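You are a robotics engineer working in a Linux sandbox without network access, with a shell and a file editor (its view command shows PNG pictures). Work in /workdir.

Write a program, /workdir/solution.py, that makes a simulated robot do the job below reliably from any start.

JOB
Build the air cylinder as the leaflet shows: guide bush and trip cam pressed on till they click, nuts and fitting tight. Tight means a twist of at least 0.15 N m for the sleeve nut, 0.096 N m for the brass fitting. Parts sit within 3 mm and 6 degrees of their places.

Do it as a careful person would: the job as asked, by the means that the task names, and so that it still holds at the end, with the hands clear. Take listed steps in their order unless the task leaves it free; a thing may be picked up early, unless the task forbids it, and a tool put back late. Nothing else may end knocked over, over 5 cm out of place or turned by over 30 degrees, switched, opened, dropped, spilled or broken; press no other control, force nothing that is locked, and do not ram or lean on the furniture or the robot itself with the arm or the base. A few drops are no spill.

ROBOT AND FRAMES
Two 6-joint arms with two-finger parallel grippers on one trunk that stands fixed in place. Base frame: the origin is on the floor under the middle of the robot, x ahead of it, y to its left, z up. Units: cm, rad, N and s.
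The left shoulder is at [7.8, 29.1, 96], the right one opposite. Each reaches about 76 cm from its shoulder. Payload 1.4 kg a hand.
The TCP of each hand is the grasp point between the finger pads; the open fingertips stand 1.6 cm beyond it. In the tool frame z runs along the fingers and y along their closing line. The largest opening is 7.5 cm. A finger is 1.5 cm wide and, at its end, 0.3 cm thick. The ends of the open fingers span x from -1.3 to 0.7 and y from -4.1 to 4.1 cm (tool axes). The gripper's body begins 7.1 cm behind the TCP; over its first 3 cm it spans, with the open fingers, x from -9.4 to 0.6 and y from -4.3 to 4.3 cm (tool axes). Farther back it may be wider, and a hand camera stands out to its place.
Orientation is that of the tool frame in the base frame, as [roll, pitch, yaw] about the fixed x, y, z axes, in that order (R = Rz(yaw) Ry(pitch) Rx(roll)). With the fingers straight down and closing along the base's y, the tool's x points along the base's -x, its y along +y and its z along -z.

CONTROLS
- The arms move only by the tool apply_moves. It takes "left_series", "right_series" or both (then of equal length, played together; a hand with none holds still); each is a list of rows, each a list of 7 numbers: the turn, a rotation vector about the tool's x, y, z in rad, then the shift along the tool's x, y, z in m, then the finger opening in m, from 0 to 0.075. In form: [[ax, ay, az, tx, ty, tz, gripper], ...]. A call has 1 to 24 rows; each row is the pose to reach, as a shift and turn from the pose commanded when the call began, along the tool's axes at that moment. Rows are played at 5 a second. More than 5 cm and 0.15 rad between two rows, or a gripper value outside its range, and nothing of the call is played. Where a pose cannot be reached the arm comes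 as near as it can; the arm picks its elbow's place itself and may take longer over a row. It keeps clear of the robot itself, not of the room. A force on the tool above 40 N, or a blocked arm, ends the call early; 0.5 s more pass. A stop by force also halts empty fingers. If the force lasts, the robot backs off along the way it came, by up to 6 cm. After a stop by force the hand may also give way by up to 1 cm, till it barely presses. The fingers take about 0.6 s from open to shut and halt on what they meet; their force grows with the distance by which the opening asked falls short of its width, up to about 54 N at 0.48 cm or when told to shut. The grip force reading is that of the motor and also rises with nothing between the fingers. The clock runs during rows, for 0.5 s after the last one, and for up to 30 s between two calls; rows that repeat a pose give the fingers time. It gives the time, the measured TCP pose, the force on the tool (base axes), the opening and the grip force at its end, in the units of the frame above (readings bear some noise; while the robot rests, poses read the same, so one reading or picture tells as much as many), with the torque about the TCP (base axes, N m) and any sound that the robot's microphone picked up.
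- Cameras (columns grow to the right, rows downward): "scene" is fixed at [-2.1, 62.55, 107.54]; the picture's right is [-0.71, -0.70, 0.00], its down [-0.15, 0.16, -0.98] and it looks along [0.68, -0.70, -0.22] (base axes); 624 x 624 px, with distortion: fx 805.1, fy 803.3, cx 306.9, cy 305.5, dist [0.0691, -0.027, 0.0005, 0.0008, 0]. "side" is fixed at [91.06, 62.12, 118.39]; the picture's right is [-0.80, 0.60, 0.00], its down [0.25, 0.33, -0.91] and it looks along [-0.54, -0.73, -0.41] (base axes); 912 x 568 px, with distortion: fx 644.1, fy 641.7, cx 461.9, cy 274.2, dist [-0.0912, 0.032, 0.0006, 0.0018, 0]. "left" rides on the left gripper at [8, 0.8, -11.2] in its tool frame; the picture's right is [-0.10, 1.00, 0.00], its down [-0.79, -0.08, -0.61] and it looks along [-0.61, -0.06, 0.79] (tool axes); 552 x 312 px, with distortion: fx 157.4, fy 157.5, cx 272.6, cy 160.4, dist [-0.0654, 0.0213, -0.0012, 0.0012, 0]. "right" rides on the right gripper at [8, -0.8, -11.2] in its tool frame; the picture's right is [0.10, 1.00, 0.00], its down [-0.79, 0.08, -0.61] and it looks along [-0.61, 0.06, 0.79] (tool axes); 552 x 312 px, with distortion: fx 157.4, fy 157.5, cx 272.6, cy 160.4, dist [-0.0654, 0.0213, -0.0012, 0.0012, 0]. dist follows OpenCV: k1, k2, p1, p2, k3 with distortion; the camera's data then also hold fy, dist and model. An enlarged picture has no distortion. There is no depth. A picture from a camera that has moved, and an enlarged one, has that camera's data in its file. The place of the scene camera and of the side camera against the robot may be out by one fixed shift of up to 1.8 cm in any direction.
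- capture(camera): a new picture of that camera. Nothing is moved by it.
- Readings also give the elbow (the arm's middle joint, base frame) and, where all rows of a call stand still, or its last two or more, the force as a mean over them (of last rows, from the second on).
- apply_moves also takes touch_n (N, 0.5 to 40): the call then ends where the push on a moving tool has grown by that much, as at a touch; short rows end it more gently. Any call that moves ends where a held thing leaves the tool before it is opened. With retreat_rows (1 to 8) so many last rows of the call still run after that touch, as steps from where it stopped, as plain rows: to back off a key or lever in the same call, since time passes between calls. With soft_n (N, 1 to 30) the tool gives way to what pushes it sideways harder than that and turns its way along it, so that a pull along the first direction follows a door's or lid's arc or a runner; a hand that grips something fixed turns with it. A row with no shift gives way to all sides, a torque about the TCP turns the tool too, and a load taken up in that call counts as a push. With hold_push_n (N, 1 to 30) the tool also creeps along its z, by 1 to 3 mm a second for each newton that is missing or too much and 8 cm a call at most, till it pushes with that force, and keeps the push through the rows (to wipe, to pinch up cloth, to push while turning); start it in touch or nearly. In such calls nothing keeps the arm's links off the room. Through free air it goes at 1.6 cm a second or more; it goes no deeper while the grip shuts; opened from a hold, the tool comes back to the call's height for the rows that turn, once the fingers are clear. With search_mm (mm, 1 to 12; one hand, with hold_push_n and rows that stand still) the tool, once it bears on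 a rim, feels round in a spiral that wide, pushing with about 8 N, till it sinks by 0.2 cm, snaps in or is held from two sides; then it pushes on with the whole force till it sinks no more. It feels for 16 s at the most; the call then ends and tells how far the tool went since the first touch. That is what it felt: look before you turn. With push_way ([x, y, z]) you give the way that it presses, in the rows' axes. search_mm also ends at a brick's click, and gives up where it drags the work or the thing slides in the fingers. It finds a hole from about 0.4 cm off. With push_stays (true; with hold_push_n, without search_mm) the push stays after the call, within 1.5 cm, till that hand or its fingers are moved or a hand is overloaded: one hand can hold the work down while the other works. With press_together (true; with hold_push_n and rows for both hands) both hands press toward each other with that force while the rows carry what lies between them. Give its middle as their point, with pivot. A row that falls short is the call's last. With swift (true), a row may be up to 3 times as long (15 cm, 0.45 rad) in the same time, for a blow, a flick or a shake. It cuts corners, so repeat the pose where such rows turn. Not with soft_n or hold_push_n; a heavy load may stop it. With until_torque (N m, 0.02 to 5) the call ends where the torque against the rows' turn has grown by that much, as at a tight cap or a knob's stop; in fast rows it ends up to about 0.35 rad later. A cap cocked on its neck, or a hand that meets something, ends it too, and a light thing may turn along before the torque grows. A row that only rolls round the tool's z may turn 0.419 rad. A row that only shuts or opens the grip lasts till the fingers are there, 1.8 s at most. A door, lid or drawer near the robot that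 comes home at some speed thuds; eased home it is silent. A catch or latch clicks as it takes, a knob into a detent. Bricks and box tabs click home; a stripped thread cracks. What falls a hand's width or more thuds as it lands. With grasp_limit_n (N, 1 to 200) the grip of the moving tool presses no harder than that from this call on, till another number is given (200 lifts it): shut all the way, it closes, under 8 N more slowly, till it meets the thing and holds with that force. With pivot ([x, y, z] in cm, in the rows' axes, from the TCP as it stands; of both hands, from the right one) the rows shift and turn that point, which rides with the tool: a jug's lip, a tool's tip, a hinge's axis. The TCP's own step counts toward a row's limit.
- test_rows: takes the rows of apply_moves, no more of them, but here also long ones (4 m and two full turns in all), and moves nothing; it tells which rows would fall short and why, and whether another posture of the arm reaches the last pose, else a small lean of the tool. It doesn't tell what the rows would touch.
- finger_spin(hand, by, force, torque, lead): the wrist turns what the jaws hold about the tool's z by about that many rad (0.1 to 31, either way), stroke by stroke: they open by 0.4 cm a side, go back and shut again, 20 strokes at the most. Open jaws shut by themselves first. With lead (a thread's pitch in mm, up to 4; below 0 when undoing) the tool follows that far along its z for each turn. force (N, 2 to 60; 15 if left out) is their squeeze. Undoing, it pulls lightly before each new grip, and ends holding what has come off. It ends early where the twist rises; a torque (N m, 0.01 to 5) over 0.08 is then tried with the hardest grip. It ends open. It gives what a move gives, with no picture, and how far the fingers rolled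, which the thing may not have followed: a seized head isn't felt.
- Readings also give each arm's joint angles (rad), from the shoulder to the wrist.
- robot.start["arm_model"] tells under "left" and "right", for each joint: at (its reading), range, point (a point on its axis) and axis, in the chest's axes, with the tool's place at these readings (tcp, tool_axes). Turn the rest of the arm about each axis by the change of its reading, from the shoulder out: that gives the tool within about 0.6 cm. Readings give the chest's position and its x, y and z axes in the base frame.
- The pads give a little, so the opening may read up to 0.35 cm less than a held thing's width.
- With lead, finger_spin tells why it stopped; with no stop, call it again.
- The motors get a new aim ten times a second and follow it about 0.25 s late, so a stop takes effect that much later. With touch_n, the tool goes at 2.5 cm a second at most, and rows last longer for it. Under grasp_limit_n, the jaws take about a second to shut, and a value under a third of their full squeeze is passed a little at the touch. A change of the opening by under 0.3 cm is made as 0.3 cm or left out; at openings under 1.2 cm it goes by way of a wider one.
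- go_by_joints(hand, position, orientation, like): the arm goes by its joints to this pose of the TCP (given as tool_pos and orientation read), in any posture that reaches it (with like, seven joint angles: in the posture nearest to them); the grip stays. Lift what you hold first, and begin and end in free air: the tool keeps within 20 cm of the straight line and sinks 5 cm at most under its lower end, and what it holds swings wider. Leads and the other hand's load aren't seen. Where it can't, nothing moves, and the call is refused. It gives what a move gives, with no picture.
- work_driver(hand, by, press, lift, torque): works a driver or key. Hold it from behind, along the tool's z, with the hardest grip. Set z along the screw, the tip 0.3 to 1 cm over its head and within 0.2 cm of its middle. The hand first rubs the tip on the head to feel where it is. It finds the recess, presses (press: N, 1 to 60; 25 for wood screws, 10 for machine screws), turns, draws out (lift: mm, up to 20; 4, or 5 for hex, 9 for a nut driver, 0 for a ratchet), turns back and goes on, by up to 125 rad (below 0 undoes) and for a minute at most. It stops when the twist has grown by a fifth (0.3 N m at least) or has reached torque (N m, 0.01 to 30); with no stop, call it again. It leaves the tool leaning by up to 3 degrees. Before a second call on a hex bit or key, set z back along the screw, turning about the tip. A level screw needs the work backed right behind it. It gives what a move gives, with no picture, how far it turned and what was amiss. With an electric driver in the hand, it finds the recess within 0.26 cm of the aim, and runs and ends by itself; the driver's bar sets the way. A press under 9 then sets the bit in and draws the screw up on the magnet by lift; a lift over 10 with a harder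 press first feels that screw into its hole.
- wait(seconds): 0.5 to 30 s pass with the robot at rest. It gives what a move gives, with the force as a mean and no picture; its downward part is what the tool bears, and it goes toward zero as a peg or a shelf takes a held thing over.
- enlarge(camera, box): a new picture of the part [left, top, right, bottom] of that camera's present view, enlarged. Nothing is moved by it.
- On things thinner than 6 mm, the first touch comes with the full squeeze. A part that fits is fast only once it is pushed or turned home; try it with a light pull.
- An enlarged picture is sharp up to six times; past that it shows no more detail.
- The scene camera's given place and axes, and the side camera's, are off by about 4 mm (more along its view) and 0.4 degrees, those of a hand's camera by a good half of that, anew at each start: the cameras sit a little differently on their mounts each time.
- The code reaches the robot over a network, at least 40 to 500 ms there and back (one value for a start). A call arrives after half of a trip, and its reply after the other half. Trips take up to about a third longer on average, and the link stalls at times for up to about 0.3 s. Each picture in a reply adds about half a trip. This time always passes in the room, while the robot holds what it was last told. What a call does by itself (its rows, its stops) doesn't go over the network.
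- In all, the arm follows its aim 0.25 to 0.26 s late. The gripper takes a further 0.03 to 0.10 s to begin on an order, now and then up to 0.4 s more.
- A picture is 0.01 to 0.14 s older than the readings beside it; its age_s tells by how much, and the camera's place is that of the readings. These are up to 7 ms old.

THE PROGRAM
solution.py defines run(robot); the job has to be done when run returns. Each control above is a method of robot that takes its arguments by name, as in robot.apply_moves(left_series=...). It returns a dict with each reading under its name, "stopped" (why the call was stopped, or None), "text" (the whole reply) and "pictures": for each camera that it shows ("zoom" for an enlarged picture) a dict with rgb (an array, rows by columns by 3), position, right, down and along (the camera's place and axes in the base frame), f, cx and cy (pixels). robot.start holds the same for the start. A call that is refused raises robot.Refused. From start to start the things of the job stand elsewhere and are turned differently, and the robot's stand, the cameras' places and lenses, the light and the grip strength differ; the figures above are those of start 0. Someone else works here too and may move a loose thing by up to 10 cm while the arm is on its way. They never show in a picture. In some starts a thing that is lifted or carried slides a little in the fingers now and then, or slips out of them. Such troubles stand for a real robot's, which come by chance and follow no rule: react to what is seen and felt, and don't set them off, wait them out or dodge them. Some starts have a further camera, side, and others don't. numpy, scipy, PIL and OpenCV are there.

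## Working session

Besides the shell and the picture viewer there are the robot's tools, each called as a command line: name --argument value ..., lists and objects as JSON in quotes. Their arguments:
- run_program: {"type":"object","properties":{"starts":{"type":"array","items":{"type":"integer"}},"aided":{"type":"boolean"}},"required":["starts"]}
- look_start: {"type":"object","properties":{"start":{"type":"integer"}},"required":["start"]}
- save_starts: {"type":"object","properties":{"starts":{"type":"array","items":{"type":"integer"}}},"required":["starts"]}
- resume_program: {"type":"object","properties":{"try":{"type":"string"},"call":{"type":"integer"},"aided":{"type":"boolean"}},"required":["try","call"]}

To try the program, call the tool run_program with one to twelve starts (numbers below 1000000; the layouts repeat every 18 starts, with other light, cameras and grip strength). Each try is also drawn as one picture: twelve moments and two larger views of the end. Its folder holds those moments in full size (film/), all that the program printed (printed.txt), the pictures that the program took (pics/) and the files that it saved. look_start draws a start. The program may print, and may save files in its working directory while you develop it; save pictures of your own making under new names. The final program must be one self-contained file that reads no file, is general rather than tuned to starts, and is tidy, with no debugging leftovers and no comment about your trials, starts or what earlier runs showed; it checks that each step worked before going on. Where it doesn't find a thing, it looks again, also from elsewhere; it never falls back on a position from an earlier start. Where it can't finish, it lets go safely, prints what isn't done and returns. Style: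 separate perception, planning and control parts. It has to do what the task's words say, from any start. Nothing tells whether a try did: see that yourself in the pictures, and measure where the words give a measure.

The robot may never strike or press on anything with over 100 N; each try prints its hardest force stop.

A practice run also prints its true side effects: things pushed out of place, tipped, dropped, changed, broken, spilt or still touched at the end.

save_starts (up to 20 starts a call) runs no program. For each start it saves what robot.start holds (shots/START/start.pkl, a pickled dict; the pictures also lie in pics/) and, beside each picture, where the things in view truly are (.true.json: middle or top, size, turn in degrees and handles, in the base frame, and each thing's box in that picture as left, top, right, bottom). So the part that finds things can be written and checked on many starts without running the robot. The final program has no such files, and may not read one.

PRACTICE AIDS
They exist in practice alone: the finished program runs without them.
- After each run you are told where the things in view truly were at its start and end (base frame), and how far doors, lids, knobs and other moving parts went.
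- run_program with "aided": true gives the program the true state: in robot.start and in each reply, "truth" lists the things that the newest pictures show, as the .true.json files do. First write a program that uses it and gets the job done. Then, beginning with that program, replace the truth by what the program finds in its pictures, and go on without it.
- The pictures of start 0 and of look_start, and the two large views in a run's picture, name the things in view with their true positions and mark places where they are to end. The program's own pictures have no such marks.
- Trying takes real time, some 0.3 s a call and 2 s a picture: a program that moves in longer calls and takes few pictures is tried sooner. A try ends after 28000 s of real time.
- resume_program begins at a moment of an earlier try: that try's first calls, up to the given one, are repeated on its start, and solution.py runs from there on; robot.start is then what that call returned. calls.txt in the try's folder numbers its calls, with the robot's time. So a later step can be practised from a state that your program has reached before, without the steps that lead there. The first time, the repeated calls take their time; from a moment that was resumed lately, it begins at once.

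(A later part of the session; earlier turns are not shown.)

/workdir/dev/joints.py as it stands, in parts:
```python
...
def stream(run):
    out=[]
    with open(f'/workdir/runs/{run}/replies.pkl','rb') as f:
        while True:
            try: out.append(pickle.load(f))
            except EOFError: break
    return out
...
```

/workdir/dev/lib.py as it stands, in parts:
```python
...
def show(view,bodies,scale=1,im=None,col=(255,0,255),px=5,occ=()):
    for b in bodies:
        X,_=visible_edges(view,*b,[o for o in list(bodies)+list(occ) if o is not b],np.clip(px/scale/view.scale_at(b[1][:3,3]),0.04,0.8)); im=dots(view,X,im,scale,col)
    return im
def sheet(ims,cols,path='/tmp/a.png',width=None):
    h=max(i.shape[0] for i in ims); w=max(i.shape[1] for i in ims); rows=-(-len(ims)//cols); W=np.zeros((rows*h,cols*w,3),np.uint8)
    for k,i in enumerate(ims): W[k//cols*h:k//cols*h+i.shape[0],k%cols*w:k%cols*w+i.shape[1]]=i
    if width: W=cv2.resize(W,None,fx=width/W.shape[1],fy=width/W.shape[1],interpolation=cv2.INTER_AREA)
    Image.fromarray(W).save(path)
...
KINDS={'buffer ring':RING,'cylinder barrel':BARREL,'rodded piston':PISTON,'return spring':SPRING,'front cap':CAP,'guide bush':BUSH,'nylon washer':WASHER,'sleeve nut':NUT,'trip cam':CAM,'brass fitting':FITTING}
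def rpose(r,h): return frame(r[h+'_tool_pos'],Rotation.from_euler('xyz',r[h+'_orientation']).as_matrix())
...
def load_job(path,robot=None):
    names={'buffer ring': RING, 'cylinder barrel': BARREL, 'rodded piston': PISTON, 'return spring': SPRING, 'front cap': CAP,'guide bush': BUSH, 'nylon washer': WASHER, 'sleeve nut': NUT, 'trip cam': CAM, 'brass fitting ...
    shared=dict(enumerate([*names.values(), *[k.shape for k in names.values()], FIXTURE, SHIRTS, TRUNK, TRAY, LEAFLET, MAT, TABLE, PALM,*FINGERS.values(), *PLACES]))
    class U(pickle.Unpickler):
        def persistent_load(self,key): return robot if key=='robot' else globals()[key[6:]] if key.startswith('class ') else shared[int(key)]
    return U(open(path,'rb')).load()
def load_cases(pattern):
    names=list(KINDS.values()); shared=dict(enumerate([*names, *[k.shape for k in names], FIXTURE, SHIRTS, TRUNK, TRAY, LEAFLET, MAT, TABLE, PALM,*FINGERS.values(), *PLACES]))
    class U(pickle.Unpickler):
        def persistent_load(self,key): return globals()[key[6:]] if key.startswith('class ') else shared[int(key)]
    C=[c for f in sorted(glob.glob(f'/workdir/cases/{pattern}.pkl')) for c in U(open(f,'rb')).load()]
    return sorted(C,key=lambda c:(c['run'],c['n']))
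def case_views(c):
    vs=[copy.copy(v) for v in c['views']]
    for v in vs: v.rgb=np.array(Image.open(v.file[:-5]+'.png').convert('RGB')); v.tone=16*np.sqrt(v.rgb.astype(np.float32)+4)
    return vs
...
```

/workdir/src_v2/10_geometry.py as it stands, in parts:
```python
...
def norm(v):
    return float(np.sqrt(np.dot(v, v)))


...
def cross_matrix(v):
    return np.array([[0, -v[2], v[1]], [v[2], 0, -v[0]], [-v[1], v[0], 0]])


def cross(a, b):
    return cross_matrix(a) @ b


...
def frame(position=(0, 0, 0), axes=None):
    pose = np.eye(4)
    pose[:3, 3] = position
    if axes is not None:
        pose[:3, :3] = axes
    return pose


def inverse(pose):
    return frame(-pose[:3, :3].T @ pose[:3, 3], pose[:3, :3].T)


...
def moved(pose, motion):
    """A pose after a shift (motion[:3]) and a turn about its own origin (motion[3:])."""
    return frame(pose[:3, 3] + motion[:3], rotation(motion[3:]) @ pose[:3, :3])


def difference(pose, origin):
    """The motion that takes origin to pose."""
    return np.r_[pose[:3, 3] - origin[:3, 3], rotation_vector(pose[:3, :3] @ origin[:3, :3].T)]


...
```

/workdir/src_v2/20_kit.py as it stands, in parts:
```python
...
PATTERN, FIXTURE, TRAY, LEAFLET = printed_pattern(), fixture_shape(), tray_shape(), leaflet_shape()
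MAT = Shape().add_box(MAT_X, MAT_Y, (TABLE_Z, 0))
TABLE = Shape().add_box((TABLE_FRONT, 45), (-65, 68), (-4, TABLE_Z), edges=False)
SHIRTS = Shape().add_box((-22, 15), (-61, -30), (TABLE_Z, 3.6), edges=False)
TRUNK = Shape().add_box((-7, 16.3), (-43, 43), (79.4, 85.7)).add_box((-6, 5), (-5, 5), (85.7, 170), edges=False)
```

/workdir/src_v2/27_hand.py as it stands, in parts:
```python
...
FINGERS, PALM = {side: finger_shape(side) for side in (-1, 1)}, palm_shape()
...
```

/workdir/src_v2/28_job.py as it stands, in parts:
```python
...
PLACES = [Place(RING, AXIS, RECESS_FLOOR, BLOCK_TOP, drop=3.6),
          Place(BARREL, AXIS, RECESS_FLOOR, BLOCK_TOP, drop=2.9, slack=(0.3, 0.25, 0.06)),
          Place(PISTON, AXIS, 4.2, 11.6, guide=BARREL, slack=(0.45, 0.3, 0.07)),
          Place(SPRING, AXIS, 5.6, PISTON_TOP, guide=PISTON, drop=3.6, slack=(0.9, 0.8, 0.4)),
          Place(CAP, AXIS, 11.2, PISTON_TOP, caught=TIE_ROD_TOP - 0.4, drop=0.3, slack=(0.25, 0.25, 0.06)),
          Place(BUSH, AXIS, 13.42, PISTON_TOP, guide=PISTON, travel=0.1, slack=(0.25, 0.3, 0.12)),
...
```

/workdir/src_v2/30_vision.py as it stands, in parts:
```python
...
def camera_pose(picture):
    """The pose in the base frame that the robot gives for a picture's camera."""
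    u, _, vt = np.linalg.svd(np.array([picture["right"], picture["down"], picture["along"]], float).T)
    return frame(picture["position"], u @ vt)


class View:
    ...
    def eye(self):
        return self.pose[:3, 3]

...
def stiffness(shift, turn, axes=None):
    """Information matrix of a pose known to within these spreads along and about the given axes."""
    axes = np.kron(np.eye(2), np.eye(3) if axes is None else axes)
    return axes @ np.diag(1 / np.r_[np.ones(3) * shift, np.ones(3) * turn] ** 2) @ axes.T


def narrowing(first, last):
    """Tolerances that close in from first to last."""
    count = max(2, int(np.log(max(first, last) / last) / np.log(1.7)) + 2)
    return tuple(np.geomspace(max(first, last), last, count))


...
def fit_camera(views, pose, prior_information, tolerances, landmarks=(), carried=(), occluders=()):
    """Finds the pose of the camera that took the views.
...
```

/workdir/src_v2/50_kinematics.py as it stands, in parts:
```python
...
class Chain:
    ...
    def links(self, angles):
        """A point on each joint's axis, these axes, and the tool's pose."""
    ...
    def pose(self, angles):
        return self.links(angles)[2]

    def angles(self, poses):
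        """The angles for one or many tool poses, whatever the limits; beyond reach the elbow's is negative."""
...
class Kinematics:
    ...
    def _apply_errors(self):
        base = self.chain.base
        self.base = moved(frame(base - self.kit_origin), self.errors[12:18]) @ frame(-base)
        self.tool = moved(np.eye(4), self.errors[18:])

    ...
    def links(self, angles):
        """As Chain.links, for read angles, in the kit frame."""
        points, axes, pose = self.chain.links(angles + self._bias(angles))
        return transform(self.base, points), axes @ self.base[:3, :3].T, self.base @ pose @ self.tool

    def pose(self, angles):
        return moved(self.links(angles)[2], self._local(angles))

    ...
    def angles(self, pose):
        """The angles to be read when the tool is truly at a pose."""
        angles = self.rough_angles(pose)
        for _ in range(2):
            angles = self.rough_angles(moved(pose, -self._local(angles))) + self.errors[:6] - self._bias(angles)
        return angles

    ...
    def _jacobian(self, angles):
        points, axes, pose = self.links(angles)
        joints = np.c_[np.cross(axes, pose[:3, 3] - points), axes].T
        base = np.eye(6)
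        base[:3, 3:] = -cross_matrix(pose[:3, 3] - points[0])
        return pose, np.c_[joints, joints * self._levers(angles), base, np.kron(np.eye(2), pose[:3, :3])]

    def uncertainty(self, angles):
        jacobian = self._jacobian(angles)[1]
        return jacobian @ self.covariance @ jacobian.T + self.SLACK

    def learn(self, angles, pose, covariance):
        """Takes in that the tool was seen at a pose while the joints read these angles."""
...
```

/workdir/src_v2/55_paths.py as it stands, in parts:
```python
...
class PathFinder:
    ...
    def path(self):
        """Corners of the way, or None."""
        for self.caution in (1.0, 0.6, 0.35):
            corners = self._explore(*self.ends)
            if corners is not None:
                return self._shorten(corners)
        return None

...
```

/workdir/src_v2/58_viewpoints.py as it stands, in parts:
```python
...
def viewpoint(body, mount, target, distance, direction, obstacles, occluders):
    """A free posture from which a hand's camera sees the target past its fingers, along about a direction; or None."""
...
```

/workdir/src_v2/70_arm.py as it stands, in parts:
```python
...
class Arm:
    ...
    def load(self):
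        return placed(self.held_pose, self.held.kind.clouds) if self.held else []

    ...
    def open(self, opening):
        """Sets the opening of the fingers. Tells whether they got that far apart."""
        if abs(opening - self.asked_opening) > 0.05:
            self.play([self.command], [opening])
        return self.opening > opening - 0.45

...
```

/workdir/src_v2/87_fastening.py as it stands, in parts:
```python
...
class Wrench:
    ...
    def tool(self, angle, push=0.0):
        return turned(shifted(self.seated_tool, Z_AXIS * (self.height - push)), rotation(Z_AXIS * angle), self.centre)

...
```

View /tmp/a.png

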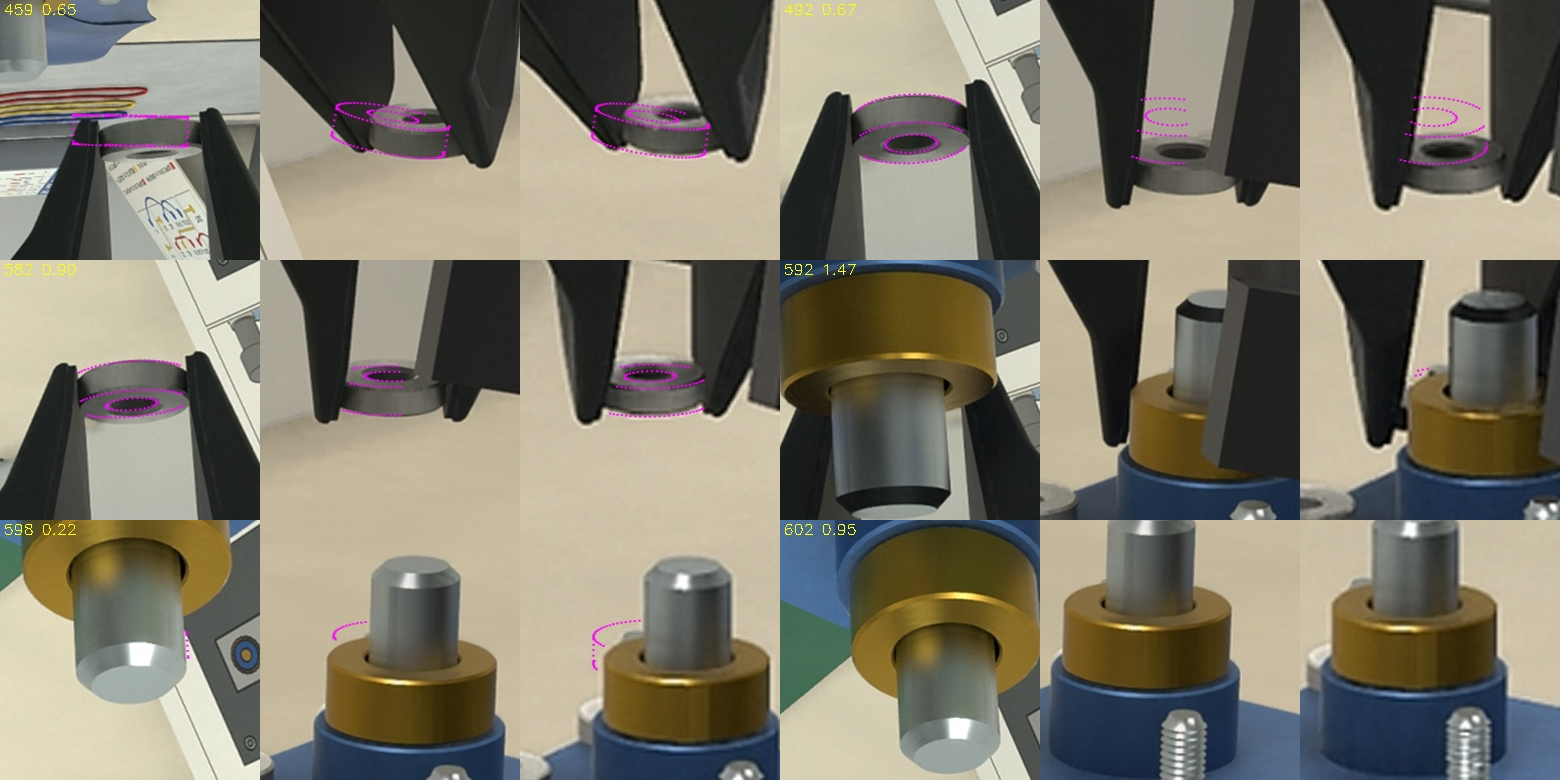

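```bash
cd /workdir && sleep 200; wc -l /tmp/replay.log; pgrep -f replay.py | wc -l; grep " hand " runs/023_start2/log.txt | sed 's/  */ /g; s/\[ /[/g' | awk '{n=substr($3,2)+0; if (n>380 && n<610) print}' | cut -c1-150; grep "travel left" runs/023_start2/log.txt | sed 's/  */ /g; s/\[ /[/g' | awk '{n=substr($3,2)+0; if (n>380 && n<610) print}' | cut -c1-90
```

```text
95 /tmp/replay.log
4
1196 592 #385 hand left doubt 0.16 share 0.63 found 258 [0.032 0.008 -0.032 0. 0.001 0.001]
1207 600 #391 hand left doubt 0.18 share 0.66 found 204 [0.021 0.054 0.014 -0.002 -0.001 0.001]
1229 618 #398 hand right doubt 0.21 share 0.64 found 405 [-0.203 0.022 -0.046 -0.002 0.001 0.006]
1252 634 #408 hand right doubt 0.19 share 0.62 found 225 [-0.083 0.038 -0.024 0. 0. 0.001]
1266 641 #415 hand right doubt 0.16 share 0.58 found 504 [0.053 -0.062 -0.023 0. -0.002 0. ]
1275 646 #421 hand right doubt 0.19 share 0.66 found 465 [0.022 -0.034 -0.007 0. -0.001 -0.001]
1287 660 #428 hand left doubt 0.19 share 0.59 found 461 [-0.186 0.107 -0.067 0.001 0. 0.001]
1310 679 #442 hand left doubt 0.19 share 0.41 found 335 [0.051 0.027 -0.137 0. 0.007 -0.003]
1323 688 #448 hand left doubt 0.21 share 0.66 found 455 [0.059 -0.217 0.196 0. -0.001 -0.003]
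1341 701 #457 hand left doubt 0.18 share 0.27 found 71 [0.033 -0.03 0.015 -0.003 0.001 0. ]
1354 708 #464 hand left doubt 0.17 share 0.43 found 252 [-0.072 -0.136 0.026 0.002 0.002 -0.003]
1370 713 #470 hand left doubt 0.17 share 0.36 found 195 [0.031 0.087 -0.103 0.001 0.003 -0.004]
1382 713 #474 hand left doubt 0.17 share 0.37 found 204 [-0.063 0.074 -0.044 0.001 0.002 -0.003]
1427 745 #480 hand left doubt 0.15 share 0.63 found 483 [0.07 0.036 0.088 0. -0.003 0.003]
1446 759 #490 hand left doubt 0.17 share 0.21 found 64 [0.017 -0. -0.029 0.002 -0.001 0.001]
1480 773 #500 hand left doubt 0.16 share 0.59 found 361 [0.005 -0.041 0.111 0.001 -0.001 0.001]
1491 778 #506 hand left doubt 0.17 share 0.57 found 302 [-0.069 -0.048 -0.005 -0.002 0.001 -0. ]
1498 778 #510 hand left doubt 0.17 share 0.58 found 309 [0.009 0.003 0.007 0. 0. -0. ]
1550 806 #519 hand left doubt 0.19 share 0.77 found 1144 [0.074 -0.023 -0.066 0.001 0.002 -0.002]
1555 811 #525 hand left doubt 0.18 share 0.71 found 1160 [0.055 -0.165 0.003 0.003 0.001 -0.002]
1561 817 #530 hand left doubt 0.19 share 0.67 found 1045 [0.091 0.084 0.005 -0.001 -0.001 0.002]
1564 822 #533 hand left doubt 0.17 share 0.64 found 607 [-0.037 -0.042 -0.033 -0. 0. -0.002]
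1573 831 #541 hand right doubt 0.22 share 0.74 found 1330 [-0.03 -0.022 0.058 0.003 -0.001 -0. ]
1578 836 #547 hand right doubt 0.19 share 0.71 found 798 [0.004 0.072 -0.026 -0.001 0. 0. ]
1584 841 #553 hand right doubt 0.19 share 0.69 found 1211 [0.063 -0.003 0.042 0.001 0.001 -0.002]
1588 847 #556 hand right doubt 0.21 share 0.68 found 677 [0.047 -0.074 -0.019 -0.002 -0.001 -0.002]
1648 885 #570 hand left doubt 0.14 share 0.69 found 631 [0.066 0.118 0.008 0.001 0.001 0.002]
1666 899 #580 hand left doubt 0.17 share 0.62 found 190 [-0.146 -0.003 -0.022 0. 0.001 0. ]
1697 913 #590 hand left doubt 0.15 share 0.59 found 353 [0.077 -0.014 0.06 -0. -0.001 0.001]
1708 918 #596 hand left doubt 0.17 share 0.58 found 285 [-0.038 0.043 -0.011 -0.001 -0.001 0.002]
1715 918 #600 hand left doubt 0.17 share 0.58 found 287 [-0.007 0.002 0.002 -0. -0.001 0. ]
1760 946 #609 hand left doubt 0.18 share 0.71 found 1572 [0.035 -0.03 0.037 -0. 0.003 -0.005]
1221 610 #394 travel left 2 q [0.216 -0.428 1.146 1.168 0.009 -0.005] lag [-0.149 0.193 -0
1286 660 #426 travel left 2 q [-0.407 0.825 0.752 1.094 0.227 0.344] lag [-0.407 -0.233 -0
1321 688 #446 travel left 3 q [-0.276 0.672 1.842 0.427 0.852 1.185] lag [0.039 -0.062 0.0
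1338 701 #455 travel left 4 q [-0.227 0.915 0.802 1.022 0.76 0.915] lag [0.089 -0.09 0.291
1425 745 #478 travel left 3 q [-0.455 0.71 1.703 0.478 0.642 1.02 ] lag [-0.061 -0.152 -0.
1444 759 #488 travel left 3 q [-0.408 0.846 0.897 0.823 0.254 0.315] lag [0.211 -0.016 0.1
1546 806 #514 travel left 3 q [-0.136 0.445 1.36 1.263 0.036 0.154] lag [0.085 -0.197 -0.2
1551 811 #520 travel left 2 q [0.076 0.613 1.207 1.162 0.538 1.064] lag [-0.135 0.219 0.08
1558 817 #526 travel left 2 q [-0.407 0.446 1.296 1.131 -0.452 -0.815] lag [0.048 0.096 0.
1563 822 #531 travel left 2 q [-0.344 0.659 1.044 1.192 0.177 0.43 ] lag [-0.055 0.148 0.0
1567 827 #534 travel left 2 q [0.202 -0.398 1.093 1.201 -0.001 -0.001] lag [-0.049 0.053 0
1646 885 #568 travel left 3 q [-0.558 0.766 1.597 0.453 0.595 0.899] lag [-0.046 0.069 0.1
1664 899 #578 travel left 3 q [-0.407 0.849 0.885 0.844 0.252 0.315] lag [0.056 0.149 0.21
1756 946 #604 travel left 3 q [-0.111 0.419 1.385 1.259 -0.013 -0.084] lag [0.01 0.142 -0.
```

```bash
cd /workdir && export OMP_NUM_THREADS=1 OPENBLAS_NUM_THREADS=1 && cat > /tmp/t1.py <<'E'
__name__='x'
exec(open('/workdir/dev/joints.py').read())
for run in sys.argv[1:]:
    S=stream(run); last={}; o=None; print(run)
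    for n,control,args,reply,cmds in S:
        T=reply.get('truth')
        if not T: continue
        if o is None:
            w=[t['centre'] for t in T if 'washer' in t['name']]
            if len(w)==4: o=np.mean(w,0)+[12.5,0,-1.1]; print(sorted({t['name'] for t in T}))
            else: continue
        for t in T:
            if any(k in t['name'] for k in ('base','rear','fixture','front cap','barrel')):
                v=(tuple((t['centre']-o).round(1)),t.get('yaw'),t.get('tilt'))
                if last.get(t['name'])!=v and abs(v[0][0])<1 and abs(v[0][1])<3 and v[0][2]<13.3: print(n,t['name'],np.array(v[0]),v[1:])
                last[t['name']]=v
E
python3 /tmp/t1.py 023_start2 | head -70
```

```text
023_start2
['brass fitting', 'buffer ring', 'cylinder barrel', 'front cap', 'guide bush', 'nylon washer', 'return spring', 'rodded piston', 'sleeve nut', 'trip cam']
150 cylinder barrel [-0.1 -0.1 11.5] (-128.0, 179)
155 cylinder barrel [-0.2  0.1 10.6] (-127.0, 180)
156 cylinder barrel [ 0.   0.  10.6] (-128.0, 180)
157 cylinder barrel [-0.1  0.1 10.5] (-128.0, 180)
158 cylinder barrel [ 0.   0.  10.7] (-128.0, 180)
159 cylinder barrel [-0.1  0.1 10.3] (-128.0, 180)
164 cylinder barrel [0.  0.  7.4] (-129.0, 180)
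194 cylinder barrel [ 0.  -0.1  7.4] (-128.0, 179)
196 cylinder barrel [ 0.  -0.1  7.4] (-128.0, 180)
197 cylinder barrel [ 0.  -0.1  7.4] (-128.0, 179)
199 cylinder barrel [ 0.  -0.1  7.4] (-128.0, 180)
296 front cap [ 0.  -0.1 13.2] (-90.0, 1)
297 front cap [ 0.1 -0.1 13.2] (-90.0, 1)
303 front cap [ 0.   0.  13.2] (-90.0, 0)
316 front cap [ 0.  -0.1 13.2] (-90.0, 0)
325 front cap [ 0.  -0.1 13.2] (-90.0, 0)
332 front cap [ 0.1 -0.1 13.2] (-90.0, 0)
346 front cap [ 0.  -0.1 13.2] (-90.0, 0)
355 front cap [ 0.1  0.  13.2] (-90.0, 1)
383 front cap [ 0.  0. 13.] (-90.0, 0)
384 front cap [ 0.   0.  12.8] (-90.0, 0)
413 front cap [ 0.1  0.  12.8] (-90.0, 0)
418 front cap [ 0.   0.  12.8] (-90.0, 0)
435 front cap [ 0.1  0.  12.8] (-90.0, 0)
436 cylinder barrel [ 0.1 -0.1  7.4] (-128.0, 180)
437 cylinder barrel [ 0.  -0.1  7.4] (-128.0, 180)
467 front cap [ 0.   0.  12.8] (-90.0, 0)
468 front cap [ 0.1  0.  12.8] (-90.0, 0)
```

```bash
cd /workdir && export OMP_NUM_THREADS=1 OPENBLAS_NUM_THREADS=1 && cat > /tmp/h2.py <<'E'
exec(open('/workdir/dev/lib.py').read())
C=[c for c in load_cases(sys.argv[1]) if c['who']=='hand' and int(sys.argv[2])<=c['n']<=int(sys.argv[3])]
job=load_job(sorted(glob.glob(f"/workdir/runs/{C[0]['run']}/state_6_*.pkl"))[0])[0]; K={a.side:a.kinematics for a in job.rig.arms}
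ims=[]
for c in C:
    k=K[c['side']]; tool0=k.links(c['angles'])[2]; points,axes,_=k.links(c['angles']); J=np.c_[np.cross(axes,tool0[:3,3]-points),axes].T
    cam=c['pose']; Jc=np.c_[np.cross(axes,cam[:3,3]-points),axes].T
    cov=np.linalg.inv(c['information'])+Jc@np.diag([0.002,0.002,0.002,0.02,0.02,0.02])**2@Jc.T
    fits=[]
    for j,s in ((3,0),(3,1),(3,-1),(4,1),(4,-1),(5,1),(5,-1)):
        vs=case_views(c); f=fit_camera(vs,moved(cam,Jc[:,j]*s*0.02),np.linalg.inv(cov),narrowing(0.5,0.07),**c['bodies']); fits.append(f)
    f=max(fits,key=lambda f:f.share); d=difference(f.pose@inverse(c['mount']),tool0)
    print(c['n'],c['side'][0],'old %.2f'%c['share'],'new',np.array([f.share for f in fits]).round(2),int(f.found),'tool',d[:3].round(2),'joints',(1e3*np.linalg.solve(J,d)).round().astype(int),'q',c['angles'].round(1))
    if c['n'] in map(int,sys.argv[4:]):
        vs=case_views(c)
        for v in vs[:2]:
            v.pose=f.pose; ims.append(show(v,[(FIXTURE,np.eye(4)),(PATTERN,np.eye(4)),*c['bodies']['landmarks']],1.4,occ=c['bodies']['occluders'],px=7))
if ims: sheet(ims,2)
E
python3 /tmp/h2.py '023_start2_*' 380 600 457 490; wc -l /tmp/replay.log
```

```text
385 l old 0.63 new [0.64 0.37 0.46 0.64 0.64 0.63 0.63] 259 tool [ 0.04  0.05 -0.04] joints [ 1  1  1 -2  0  0] q [-0.5  0.8  1.3  0.6 -0.3 -0.4]
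391 l old 0.66 new [0.66 0.24 0.4  0.27 0.66 0.66 0.66] 205 tool [0.05 0.09 0.  ] joints [ 2 -3  6 -5  2  0] q [-0.5  0.7  1.   0.8 -0.3 -0.4]
398 r old 0.64 new [0.65 0.64 0.65 0.65 0.65 0.64 0.65] 412 tool [-0.26  0.08 -0.06] joints [ 4 -1  2  0 -3 -2] q [1.2 1.1 1.  0.4 0.7 0.8]
408 r old 0.62 new [0.63 0.21 0.32 0.21 0.63 0.63 0.63] 226 tool [-0.08  0.08 -0.06] joints [ 2 -3  7 -5  0  1] q [ 0.5  0.8  0.8  0.7 -0.6 -0.5]
415 r old 0.58 new [0.58 0.32 0.58 0.57 0.32 0.58 0.58] 505 tool [-0.02 -0.03 -0.05] joints [ 0 -3  8 -6  0 -1] q [ 0.5  0.8  1.1  0.5 -0.6 -0.5]
421 r old 0.66 new [0.66 0.13 0.48 0.34 0.66 0.66 0.66] 465 tool [ 0.01 -0.06 -0.03] joints [-1 -5 11 -8  0  0] q [ 0.5  0.9  0.8  0.8 -0.6 -0.5]
428 l old 0.59 new [0.59 0.58 0.19 0.29 0.58 0.59 0.59] 458 tool [-0.17  0.13 -0.07] joints [  1 -15  29 -13  -1  -1] q [-0.4  0.8  0.8  1.1  0.2  0.3]
442 l old 0.41 new [0.57 0.57 0.17 0.57 0.23 0.57 0.57] 475 tool [-0.36  0.14 -0.27] joints [  0 -33  71 -34  -1  -3] q [-0.4  0.9  0.7  1.1  0.2  0.3]
448 l old 0.66 new [0.66 0.66 0.27 0.66 0.25 0.66 0.66] 456 tool [ 0.06 -0.21  0.15] joints [-5  0 -8  6 -1 -2] q [-0.3  0.7  1.8  0.4  0.9  1.2]
457 l old 0.27 new [0.53 0.26 0.54 0.54 0.22 0.25 0.51] 132 tool [ 0.06 -0.22  0.4 ] joints [ -3 -10   8 -14   2  -4] q [-0.2  0.9  0.8  1.   0.8  0.9]
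464 l old 0.43 new [0.59 0.59 0.34 0.59 0.59 0.59 0.59] 347 tool [-0.27 -0.18  0.01] joints [-5 -9 15 -5 -3 -3] q [-0.2  1.   0.9  0.8  0.8  0.9]
470 l old 0.36 new [0.54 0.54 0.32 0.54 0.4  0.54 0.54] 310 tool [-0.44 -0.09 -0.11] joints [ -4 -22  44 -17  -2   1] q [-0.2  1.   0.8  1.   0.8  0.9]
474 l old 0.37 new [0.54 0.54 0.33 0.54 0.4  0.54 0.54] 304 tool [-0.43 -0.1  -0.04] joints [ -4 -23  43 -17  -3   1] q [-0.2  1.   0.8  1.   0.8  0.9]
480 l old 0.63 new [0.65 0.24 0.65 0.52 0.65 0.65 0.65] 498 tool [ 0.14 -0.03  0.13] joints [ 0 -1 -5  3 -3 -2] q [-0.5  0.7  1.7  0.5  0.6  1. ]
490 l old 0.21 new [0.61 0.61 0.19 0.19 0.29 0.61 0.4 ] 193 tool [-0.26  0.18 -0.43] joints [ 0 -3 15  1 -4 -6] q [-0.4  0.8  0.9  0.8  0.3  0.3]
500 l old 0.59 new [0.59 0.2  0.59 0.59 0.59 0.59 0.59] 362 tool [ 0.01 -0.05  0.11] joints [-2  0 -4  4 -4 -2] q [-0.4  0.8  1.1  0.7  0.3  0.3]
506 l old 0.57 new [0.57 0.2  0.29 0.57 0.57 0.57 0.57] 304 tool [-0.08 -0.11  0.09] joints [-3 -1 -2  3 -2 -3] q [-0.4  0.8  0.9  0.8  0.3  0.3]
510 l old 0.58 new [0.58 0.18 0.58 0.58 0.58 0.58 0.58] 309 tool [-0.08 -0.1   0.1 ] joints [-2 -2 -1  2 -1 -3] q [-0.4  0.8  0.9  0.8  0.3  0.3]
108 /tmp/replay.log
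```

```bash
cd /workdir && export OMP_NUM_THREADS=1 OPENBLAS_NUM_THREADS=1 && cat > /tmp/t2.py <<'E'
__name__='x'
exec(open('/workdir/dev/joints.py').read())
for run in sys.argv[1:]:
    d=f'/workdir/runs/{run}'; S=stream(run)
    fs=sorted((f for f in glob.glob(d+'/pics/*.json') if not os.path.basename(f).startswith('000') and 'true' not in f),key=lambda f:int(os.path.basename(f).split('_')[0]))
    P=dict(zip([s[0] for s in S if s[1] in('capture','enlarge')],fs)); R=None; mounts={}; out=[]
    for n,control,args,reply,cmds in S:
        if 'left_tool_pos' in reply: R=reply; tR=reply['time_s']
        if n in P and args['camera'] in('left','right') and R:
            p=json.load(open(P[n])); side=args['camera']; cam=camera_pose(p); tool=rpose(R,side)
            m=mounts.setdefault(side,inverse(tool)@cam); dd=difference(cam@inverse(m),tool); out.append((n,control,dd,reply.get('time_s',0)-tR,p.get('age_s')))
    D=np.array([norm(o[2][:3]) for o in out]); print(run,len(D),np.percentile(D,[50,90,99,100]).round(3),[k for k in S[-1][3] if S[-1][1] in('capture','enlarge')][:9])
    for o in out:
        if norm(o[2][:3])>0.1 and 420<o[0]<520: print('  ',o[0],o[1],o[2][:3].round(2),'dt %.1f'%o[3],o[4])
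E
python3 /tmp/t2.py 023_start2 023_start4 023_start11 | head -60; cat runs/023_start2/pics/$(ls runs/023_start2/pics | grep left.json | sed -n 5p)
```

```text
023_start2 466 [0.101 0.166 0.238 0.518] ['stopped', '5.98 times; it has an f, cx and cy of its own', 'truth']
   421 enlarge [ 0.12 -0.08 -0.  ] dt -646.0 0.036
   441 capture [ 0.01  0.02 -0.13] dt -679.0 0.027
   442 enlarge [ 0.01  0.02 -0.13] dt -679.0 0.046
   447 capture [ 0.07 -0.08 -0.04] dt -687.9 0.04
   448 enlarge [ 0.07 -0.08 -0.04] dt -687.9 0.026
   457 enlarge [-0.06  0.03 -0.23] dt -701.2 0.029
   469 capture [ 0.11 -0.01 -0.  ] dt -713.1 0.035
   470 enlarge [ 0.11 -0.01 -0.  ] dt -713.1 0.055
   473 capture [ 0.12 -0.01  0.05] dt -713.1 0.026
   474 enlarge [ 0.13 -0.02  0.08] dt -713.1 0.026
   479 capture [ 0.1  -0.07 -0.04] dt -745.4 0.025
   480 enlarge [ 0.1  -0.06 -0.04] dt -745.4 0.04
   489 capture [-0.16  0.11 -0.46] dt -759.1 0.053
   490 enlarge [-0.16  0.12 -0.48] dt -759.1 0.036
023_start4 329 [0.061 0.119 0.171 0.204] []
   435 capture [0.01 0.13 0.03] dt -629.7 0.017
   436 enlarge [0.01 0.13 0.03] dt -629.7 0.044
   454 capture [0.04 0.1  0.03] dt -651.0 0.043
   455 enlarge [0.04 0.1  0.03] dt -651.0 0.046
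   459 capture [0.07 0.07 0.05] dt -654.1 0.04
   460 enlarge [0.07 0.08 0.05] dt -654.1 0.024
   466 enlarge [ 0.07  0.08 -0.01] dt -669.1 0.022
   503 capture [0.13 0.04 0.02] dt -716.7 0.044
   504 enlarge [0.13 0.04 0.02] dt -716.7 0.038
   509 capture [ 0.11  0.04 -0.03] dt -722.1 0.03
   510 enlarge [ 0.11  0.04 -0.02] dt -722.1 0.023
   514 capture [ 0.06 -0.07 -0.09] dt -726.0 0.045
   515 enlarge [ 0.1  -0.06 -0.08] dt -726.0 0.039
023_start11 403 [0.069 0.13  0.209 0.24 ] ['stopped', '3.76 times; it has an f, cx and cy of its own', 'truth']
   449 capture [ 0.08 -0.18 -0.01] dt -601.8 0.051
   450 enlarge [ 0.07 -0.17 -0.03] dt -601.8 0.033
   451 enlarge [ 0.1  -0.18 -0.03] dt -601.8 0.029
   452 enlarge [ 0.09 -0.19 -0.02] dt -601.8 0.038
   453 enlarge [ 0.09 -0.19 -0.02] dt -601.8 0.034
{"position": [42.06, 23.81, 106.38], "right": [-0.9873, -0.1332, 0.0867], "down": [-0.0958, 0.9336, 0.3452], "along": [-0.1269, 0.3325, -0.9345], "f": 157.4, "cx": 272.6, "cy": 160.4, "fy": 157.5, "dist": [-0.0654, 0.0213, -0.0012, 0.0012, 0], "model": "radial", "age_s": 0.043}
```

```bash
cd /workdir && export OMP_NUM_THREADS=1 OPENBLAS_NUM_THREADS=1 && cat > /tmp/t3.py <<'E'
__name__='x'
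exec(open('/workdir/dev/joints.py').read())
A,B,CE=[],[],[]
for run in sys.argv[1:]:
    d=f'/workdir/runs/{run}'; S=stream(run)
    fs=sorted((f for f in glob.glob(d+'/pics/*.json') if not os.path.basename(f).startswith('000') and 'true' not in f),key=lambda f:int(os.path.basename(f).split('_')[0]))
    P=dict(zip([s[0] for s in S if s[1] in('capture','enlarge')],fs)); R=None; mounts={}; seq=[]
    for side in('left','right'):
        p=json.load(open(f'{d}/pics/000_{side}.json')) if os.path.exists(f'{d}/pics/000_{side}.json') else None
        mounts[side]=None
    for n,control,args,reply,cmds in S:
        if 'left_tool_pos' in reply: R=reply; seq=[]; moved_side='left' if 'left_series' in args else 'right'
        if n in P and args['camera'] in('left','right') and R:
            p=json.load(open(P[n])); side=args['camera']; cam=camera_pose(p); tool=rpose(R,side)
            m=frame((8,0.8 if side=='left' else -0.8,-11.2),(inverse(tool)@cam)[:3,:3]) if mounts[side] is None else mounts[side]
            if mounts[side] is None: mounts[side]=m=inverse(tool)@cam
            now=cam@inverse(m); seq.append(now)
            if run==sys.argv[1] and 395<n<520: print(n,control,side[0],'lag at reply',(cmds[side]-tool)[:3,3].round(2),'at picture',(cmds[side]-now)[:3,3].round(2))
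            if control=='enlarge' and len(seq)==2: A.append((run,side,(cmds[side]-tool)[:3,3],(cmds[side]-now)[:3,3])); CE.append(norm((seq[1]-seq[0])[:3,3]))
for k in(2,3):
    D=np.array([a[k]-b[k] for a,b in zip(A,A[1:]) if a[:2]==b[:2] and norm(a[3]-b[3])<0.6]); print('sd of lag',(D.std(0)/2**.5).round(3),len(D))
print('capture->enlarge',np.percentile(CE,[50,90,99]).round(3))
E
python3 /tmp/t3.py 023_start2 023_start4 023_start11 023_start7 023_start1 023_start0; grep -n "wait" runs/023_start*/trace.txt | head -3
```

```text
397 capture r lag at reply [ 0.13 -0.06 -0.12] at picture [ 0.18 -0.01 -0.15]
398 enlarge r lag at reply [ 0.13 -0.06 -0.12] at picture [ 0.18 -0.01 -0.15]
407 capture r lag at reply [ 0.17 -0.04  0.05] at picture [0.08 0.01 0.05]
408 enlarge r lag at reply [ 0.17 -0.04  0.05] at picture [0.08 0.01 0.05]
414 capture r lag at reply [ 0.11 -0.05 -0.09] at picture [ 0.04 -0.01 -0.06]
415 enlarge r lag at reply [ 0.11 -0.05 -0.09] at picture [ 0.03 -0.   -0.08]
420 capture r lag at reply [ 0.1  -0.11 -0.12] at picture [-0.02 -0.03 -0.12]
421 enlarge r lag at reply [ 0.1  -0.11 -0.12] at picture [-0.02 -0.04 -0.12]
427 capture l lag at reply [0. 0. 0.] at picture [-0.04 -0.06  0.06]
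428 enlarge l lag at reply [0. 0. 0.] at picture [-0.04 -0.07  0.05]
441 capture l lag at reply [-0.01  0.12  0.1 ] at picture [-0.02  0.1   0.24]
442 enlarge l lag at reply [-0.01  0.12  0.1 ] at picture [-0.02  0.1   0.24]
447 capture l lag at reply [-0.04  0.06 -0.01] at picture [-0.11  0.14  0.03]
448 enlarge l lag at reply [-0.04  0.06 -0.01] at picture [-0.11  0.14  0.03]
456 capture l lag at reply [0. 0. 0.] at picture [-0.03  0.    0.09]
457 enlarge l lag at reply [0. 0. 0.] at picture [ 0.06 -0.03  0.23]
463 capture l lag at reply [-0.03  0.06  0.17] at picture [-0.1   0.07  0.23]
464 enlarge l lag at reply [-0.03  0.06  0.17] at picture [-0.1   0.07  0.23]
469 capture l lag at reply [0.04 0.11 0.78] at picture [-0.07  0.12  0.79]
470 enlarge l lag at reply [0.04 0.11 0.78] at picture [-0.07  0.12  0.79]
473 capture l lag at reply [0.04 0.11 0.78] at picture [-0.08  0.12  0.73]
474 enlarge l lag at reply [0.04 0.11 0.78] at picture [-0.09  0.13  0.7 ]
479 capture l lag at reply [0.06 0.15 0.02] at picture [-0.04  0.22  0.05]
480 enlarge l lag at reply [0.06 0.15 0.02] at picture [-0.04  0.22  0.05]
489 capture l lag at reply [-0.21  0.02 -0.11] at picture [-0.05 -0.09  0.35]
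490 enlarge l lag at reply [-0.21  0.02 -0.11] at picture [-0.05 -0.1   0.36]
499 capture l lag at reply [0.02 0.15 0.  ] at picture [0.   0.11 0.06]
500 enlarge l lag at reply [0.02 0.15 0.  ] at picture [0.   0.11 0.06]
505 capture l lag at reply [-0.03  0.04  0.28] at picture [-0.06  0.07  0.28]
506 enlarge l lag at reply [-0.03  0.04  0.28] at picture [-0.06  0.07  0.28]
509 capture l lag at reply [-0.03  0.04  0.28] at picture [-0.07  0.07  0.28]
510 enlarge l lag at reply [-0.03  0.04  0.28] at picture [-0.07  0.07  0.28]
515 capture l lag at reply [0. 0. 0.] at picture [ 0.02 -0.03  0.07]
516 enlarge l lag at reply [0. 0. 0.] at picture [ 0.02 -0.02  0.07]
517 enlarge l lag at reply [0. 0. 0.] at picture [ 0.02 -0.02  0.07]
518 enlarge l lag at reply [0. 0. 0.] at picture [ 0.02 -0.02  0.07]
519 enlarge l lag at reply [0. 0. 0.] at picture [ 0.02 -0.02  0.07]
sd of lag [0.068 0.064 0.105] 645
sd of lag [0.081 0.076 0.108] 645
capture->enlarge [0.003 0.028 0.104]
runs/023_start7/trace.txt:79:222 292.3 wait right 0  {'seconds': 1.5} pos [29.8, -34.95, 131.04] F [0.2, -0.8, 0.2] T [0.0, 0.03, 0.01] w 5.82 0.0 None {}
```

```bash
cd /workdir
export OMP_NUM_THREADS=1 OPENBLAS_NUM_THREADS=1; wc -l /tmp/replay.log; pgrep -f replay.py | wc -l
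cat > dev/reeval.py <<'E'
"""Re-localises the hands with readings taken from the pictures; stores corrected cases. reeval.py RUN..."""
exec(open('/workdir/dev/lib.py').read())
def one(run):
    C=load_cases(run+'_*'); job=load_job(glob.glob(f'/workdir/runs/{run}/state_1_*.pkl')[0])[0]; A={a.side:a for a in job.rig.arms}
    job0=load_job(glob.glob(f'/workdir/runs/{run}/state_0_*.pkl')[0])[0]; nominal={a.side:a.mount for a in job0.rig.arms}
    out=[]; tool={}; log=[]
    for c in C:
        if c['who']=='hand':
            arm=A[c['side']]; k=arm.kinematics; vs=case_views(c)
            reads=[camera_pose(json.load(open(v.file)))@inverse(nominal[c['side']]) for v in vs]; angles=arm.chain.angles(reads[-1]); wander=norm((reads[-1]-reads[0])[:3,3])
            pose=k.pose(angles); cam=pose@arm.mount; lever=np.eye(6); lever[:3,3:]=-cross_matrix(cam[:3,3]-pose[:3,3]); cov=lever@k.uncertainty(angles)@lever.T
            f=fit_camera(vs[1:] if wander>0.05 and len(vs)>1 else vs,cam,np.linalg.inv(cov),narrowing(0.3,0.07),**c['bodies'])
            if f.share>0.42 and f.found>40:
                back=np.linalg.inv(lever); k.learn(angles,f.pose@inverse(arm.mount),back@f.covariance@back.T)
            tool[c['side']]=k.pose(angles); stale=arm.chain.pose(angles)@inverse(arm.chain.pose(c['angles']))
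            log.append((c['n'],c['share'],f.share,norm((c['fit']-c['pose'])[:3,3]),norm((f.pose-cam)[:3,3]),wander))
        elif c['side'] in tool:
            T=tool[c['side']]; D=T@inverse(c['tool'])
            for v in c['views']:
                if v.camera==c['side']:
                    v.pose=T@c['mount']
                v.blockers=[(s,D@p if (s in FINGERS.values() or s is PALM) and norm((p-c['tool'])[:3,3])<5 else p) for s,p in v.blockers]
            if c['who']=='held': c['pose']=D@c['pose']; c['axes']=T[:3,:3]
            c['tool']=T; out.append(c)
    L=np.array(log); print(run,len(L),'share old/new p3',np.percentile(L[:,1:3],3,axis=0).round(2),'shift old',np.percentile(L[:,3],[50,90,97]).round(2),'new',np.percentile(L[:,4],[50,90,97,100]).round(2),'low',[(int(l[0]),round(l[2],2)) for l in L if l[2]<0.42],flush=True)
    names=list(KINDS.values()); shared=dict(enumerate([*names, *[k.shape for k in names], FIXTURE, SHIRTS, TRUNK, TRAY, LEAFLET, MAT, TABLE, PALM,*FINGERS.values(), *PLACES]))
    class Pk(pickle.Pickler):
        def persistent_id(s,obj):
            if isinstance(obj,type) and globals().get(obj.__name__) is obj: return 'class '+obj.__name__
            return next((str(i) for i,o in shared.items() if o is obj),None) if isinstance(obj,(Shape,Kind)) else None
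    with open(f'/workdir/cases/fresh_{run}.pkl','wb') as f: Pk(f).dump(out)
import multiprocessing as mp
with mp.Pool(2) as p: p.map(one,sys.argv[1:],1)
E
sleep 120; wc -l /tmp/replay.log; pgrep -f replay.py | wc -l; timeout 450 python3 dev/reeval.py 023_start2 023_start11 023_start12 023_start0
```

```text
108 /tmp/replay.log
0
108 /tmp/replay.log
0
023_start11 39 share old/new p3 [0.55 0.55] shift old [0.1  0.16 0.18] new [0.09 0.16 0.18 0.22] low []
023_start2 64 share old/new p3 [0.26 0.34] shift old [0.1  0.21 0.43] new [0.12 0.25 0.43 0.59] low [(67, np.float64(0.34)), (115, np.float64(0.09)), (125, np.float64(0.34)), (457, np.float64(0.33))]
023_start12 50 share old/new p3 [0.53 0.56] shift old [0.1  0.17 0.24] new [0.1  0.18 0.25 0.37] low []
023_start0 31 share old/new p3 [0.   0.13] shift old [0.08 0.21 0.24] new [0.06 0.2  0.25 0.43] low [(150, np.float64(0.15)), (178, np.float64(0.0)), (265, np.float64(0.23))]
```

```bash
cd /workdir && export OMP_NUM_THREADS=1 OPENBLAS_NUM_THREADS=1; cat > dev/sight.py <<'E'
exec(open('/workdir/dev/lib.py').read())
def one(run):
    C=[c for c in load_cases(run+'_*') if c['who']=='hand']
    job0=load_job(glob.glob(f'/workdir/runs/{run}/state_0_*.pkl')[0])[0]; A={a.side:a for a in job0.rig.arms}; out=[]
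    for c in C:
        arm=A[c['side']]; vs=case_views(c); reads=[camera_pose(json.load(open(v.file)))@inverse(arm.mount) for v in vs]
        fresh=arm.chain.angles(reads[-1]); guess=moved(c['pose'],np.r_[(reads[-1]-arm.chain.pose(c['angles']))[:3,3],0,0,0])
        f=max((fit_camera(vs,g,stiffness(0.5,0.02),narrowing(0.4,0.07),**c['bodies']) for g in (c['fit'],guess)),key=lambda f:f.share)
        out.append(dict(n=c['n'],side=c['side'],stale=c['angles'],fresh=fresh,cam=f.pose,cov=f.covariance,share=f.share,found=f.found,mount=c['mount'],held=c['held'] and c['held'].name,wander=norm((reads[-1]-reads[0])[:3,3])))
    pickle.dump(out,open(f'/workdir/cases/sight{run}.pk','wb'))
import multiprocessing as mp
with mp.Pool(2) as p: p.map(one,sys.argv[1:],1)
E
time python3 dev/sight.py 023_start2 023_start11 023_start12 023_start1
cat > /tmp/k1.py <<'E'
exec(open('/workdir/dev/lib.py').read())
for run in sys.argv[1:]:
    S=pickle.load(open(f'/workdir/cases/sight{run}.pk','rb')); job=load_job(glob.glob(f'/workdir/runs/{run}/state_1_*.pkl')[0])[0]
    for arm in job.rig.arms:
        s=[x for x in S if x['side']==arm.side and x['share']>0.5 and x['found']>150]
        for key in('stale','fresh'):
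            k=copy.deepcopy(arm.kinematics); L=[]
            for x in s:
                tool=x['cam']@inverse(x['mount']); back=np.eye(6); back[:3,3:]=cross_matrix(x['cam'][:3,3]-tool[:3,3]); L.append((x[key],tool,np.linalg.inv(back@x['cov']@back.T+k.SLACK)))
            for _ in range(3):
                information, pull = np.eye(24), -k.errors / np.maximum(k.SPREADS, 1e-9)
                for a,p,w in L:
                    e,J=k._jacobian(a); J=J*k.SPREADS; information+=J.T@w@J; pull+=J.T@w@difference(p,e)
                k.errors=k.errors+k.SPREADS*np.linalg.solve(information,pull); k._apply_errors()
            R=np.array([difference(p,k.links(a)[2]) for a,p,w in L]); print(run,arm.side,key,len(s),'rms',np.sqrt((R**2).mean(0)).round(3),'median',np.median(np.linalg.norm(R[:,:3],axis=1)).round(3),'max',np.linalg.norm(R[:,:3],axis=1).max().round(2))
E
python3 /tmp/k1.py 023_start2 023_start11 023_start12 023_start1
```

```text
023_start2 left stale 42 rms [0.096 0.087 0.109 0.001 0.002 0.002] median 0.133 max 0.48
023_start2 left fresh 42 rms [0.096 0.076 0.081 0.001 0.002 0.002] median 0.123 max 0.34
023_start2 right stale 17 rms [0.06  0.048 0.031 0.001 0.001 0.002] median 0.068 max 0.16
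023_start2 right fresh 17 rms [0.067 0.053 0.027 0.001 0.001 0.002] median 0.061 max 0.17
023_start11 left stale 13 rms [0.046 0.09  0.091 0.003 0.003 0.003] median 0.122 max 0.2
023_start11 left fresh 13 rms [0.055 0.08  0.076 0.003 0.002 0.003] median 0.117 max 0.18
023_start11 right stale 24 rms [0.044 0.086 0.052 0.001 0.001 0.003] median 0.099 max 0.18
023_start11 right fresh 24 rms [0.044 0.084 0.033 0.001 0.001 0.002] median 0.088 max 0.19
023_start12 left stale 30 rms [0.06  0.078 0.091 0.001 0.003 0.002] median 0.1 max 0.33
023_start12 left fresh 30 rms [0.058 0.076 0.067 0.001 0.003 0.002] median 0.092 max 0.24
023_start12 right stale 17 rms [0.038 0.058 0.049 0.001 0.001 0.002] median 0.061 max 0.15
023_start12 right fresh 17 rms [0.04  0.059 0.044 0.001 0.001 0.002] median 0.045 max 0.18
023_start1 left stale 27 rms [0.07  0.061 0.058 0.002 0.002 0.003] median 0.091 max 0.19
023_start1 left fresh 27 rms [0.074 0.059 0.054 0.002 0.002 0.003] median 0.094 max 0.2
023_start1 right stale 63 rms [0.057 0.064 0.05  0.002 0.002 0.002] median 0.093 max 0.18
023_start1 right fresh 63 rms [0.06  0.063 0.036 0.002 0.002 0.002] median 0.094 max 0.17
real	2m12.854s
user	3m18.307s
sys	0m0.844s
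```

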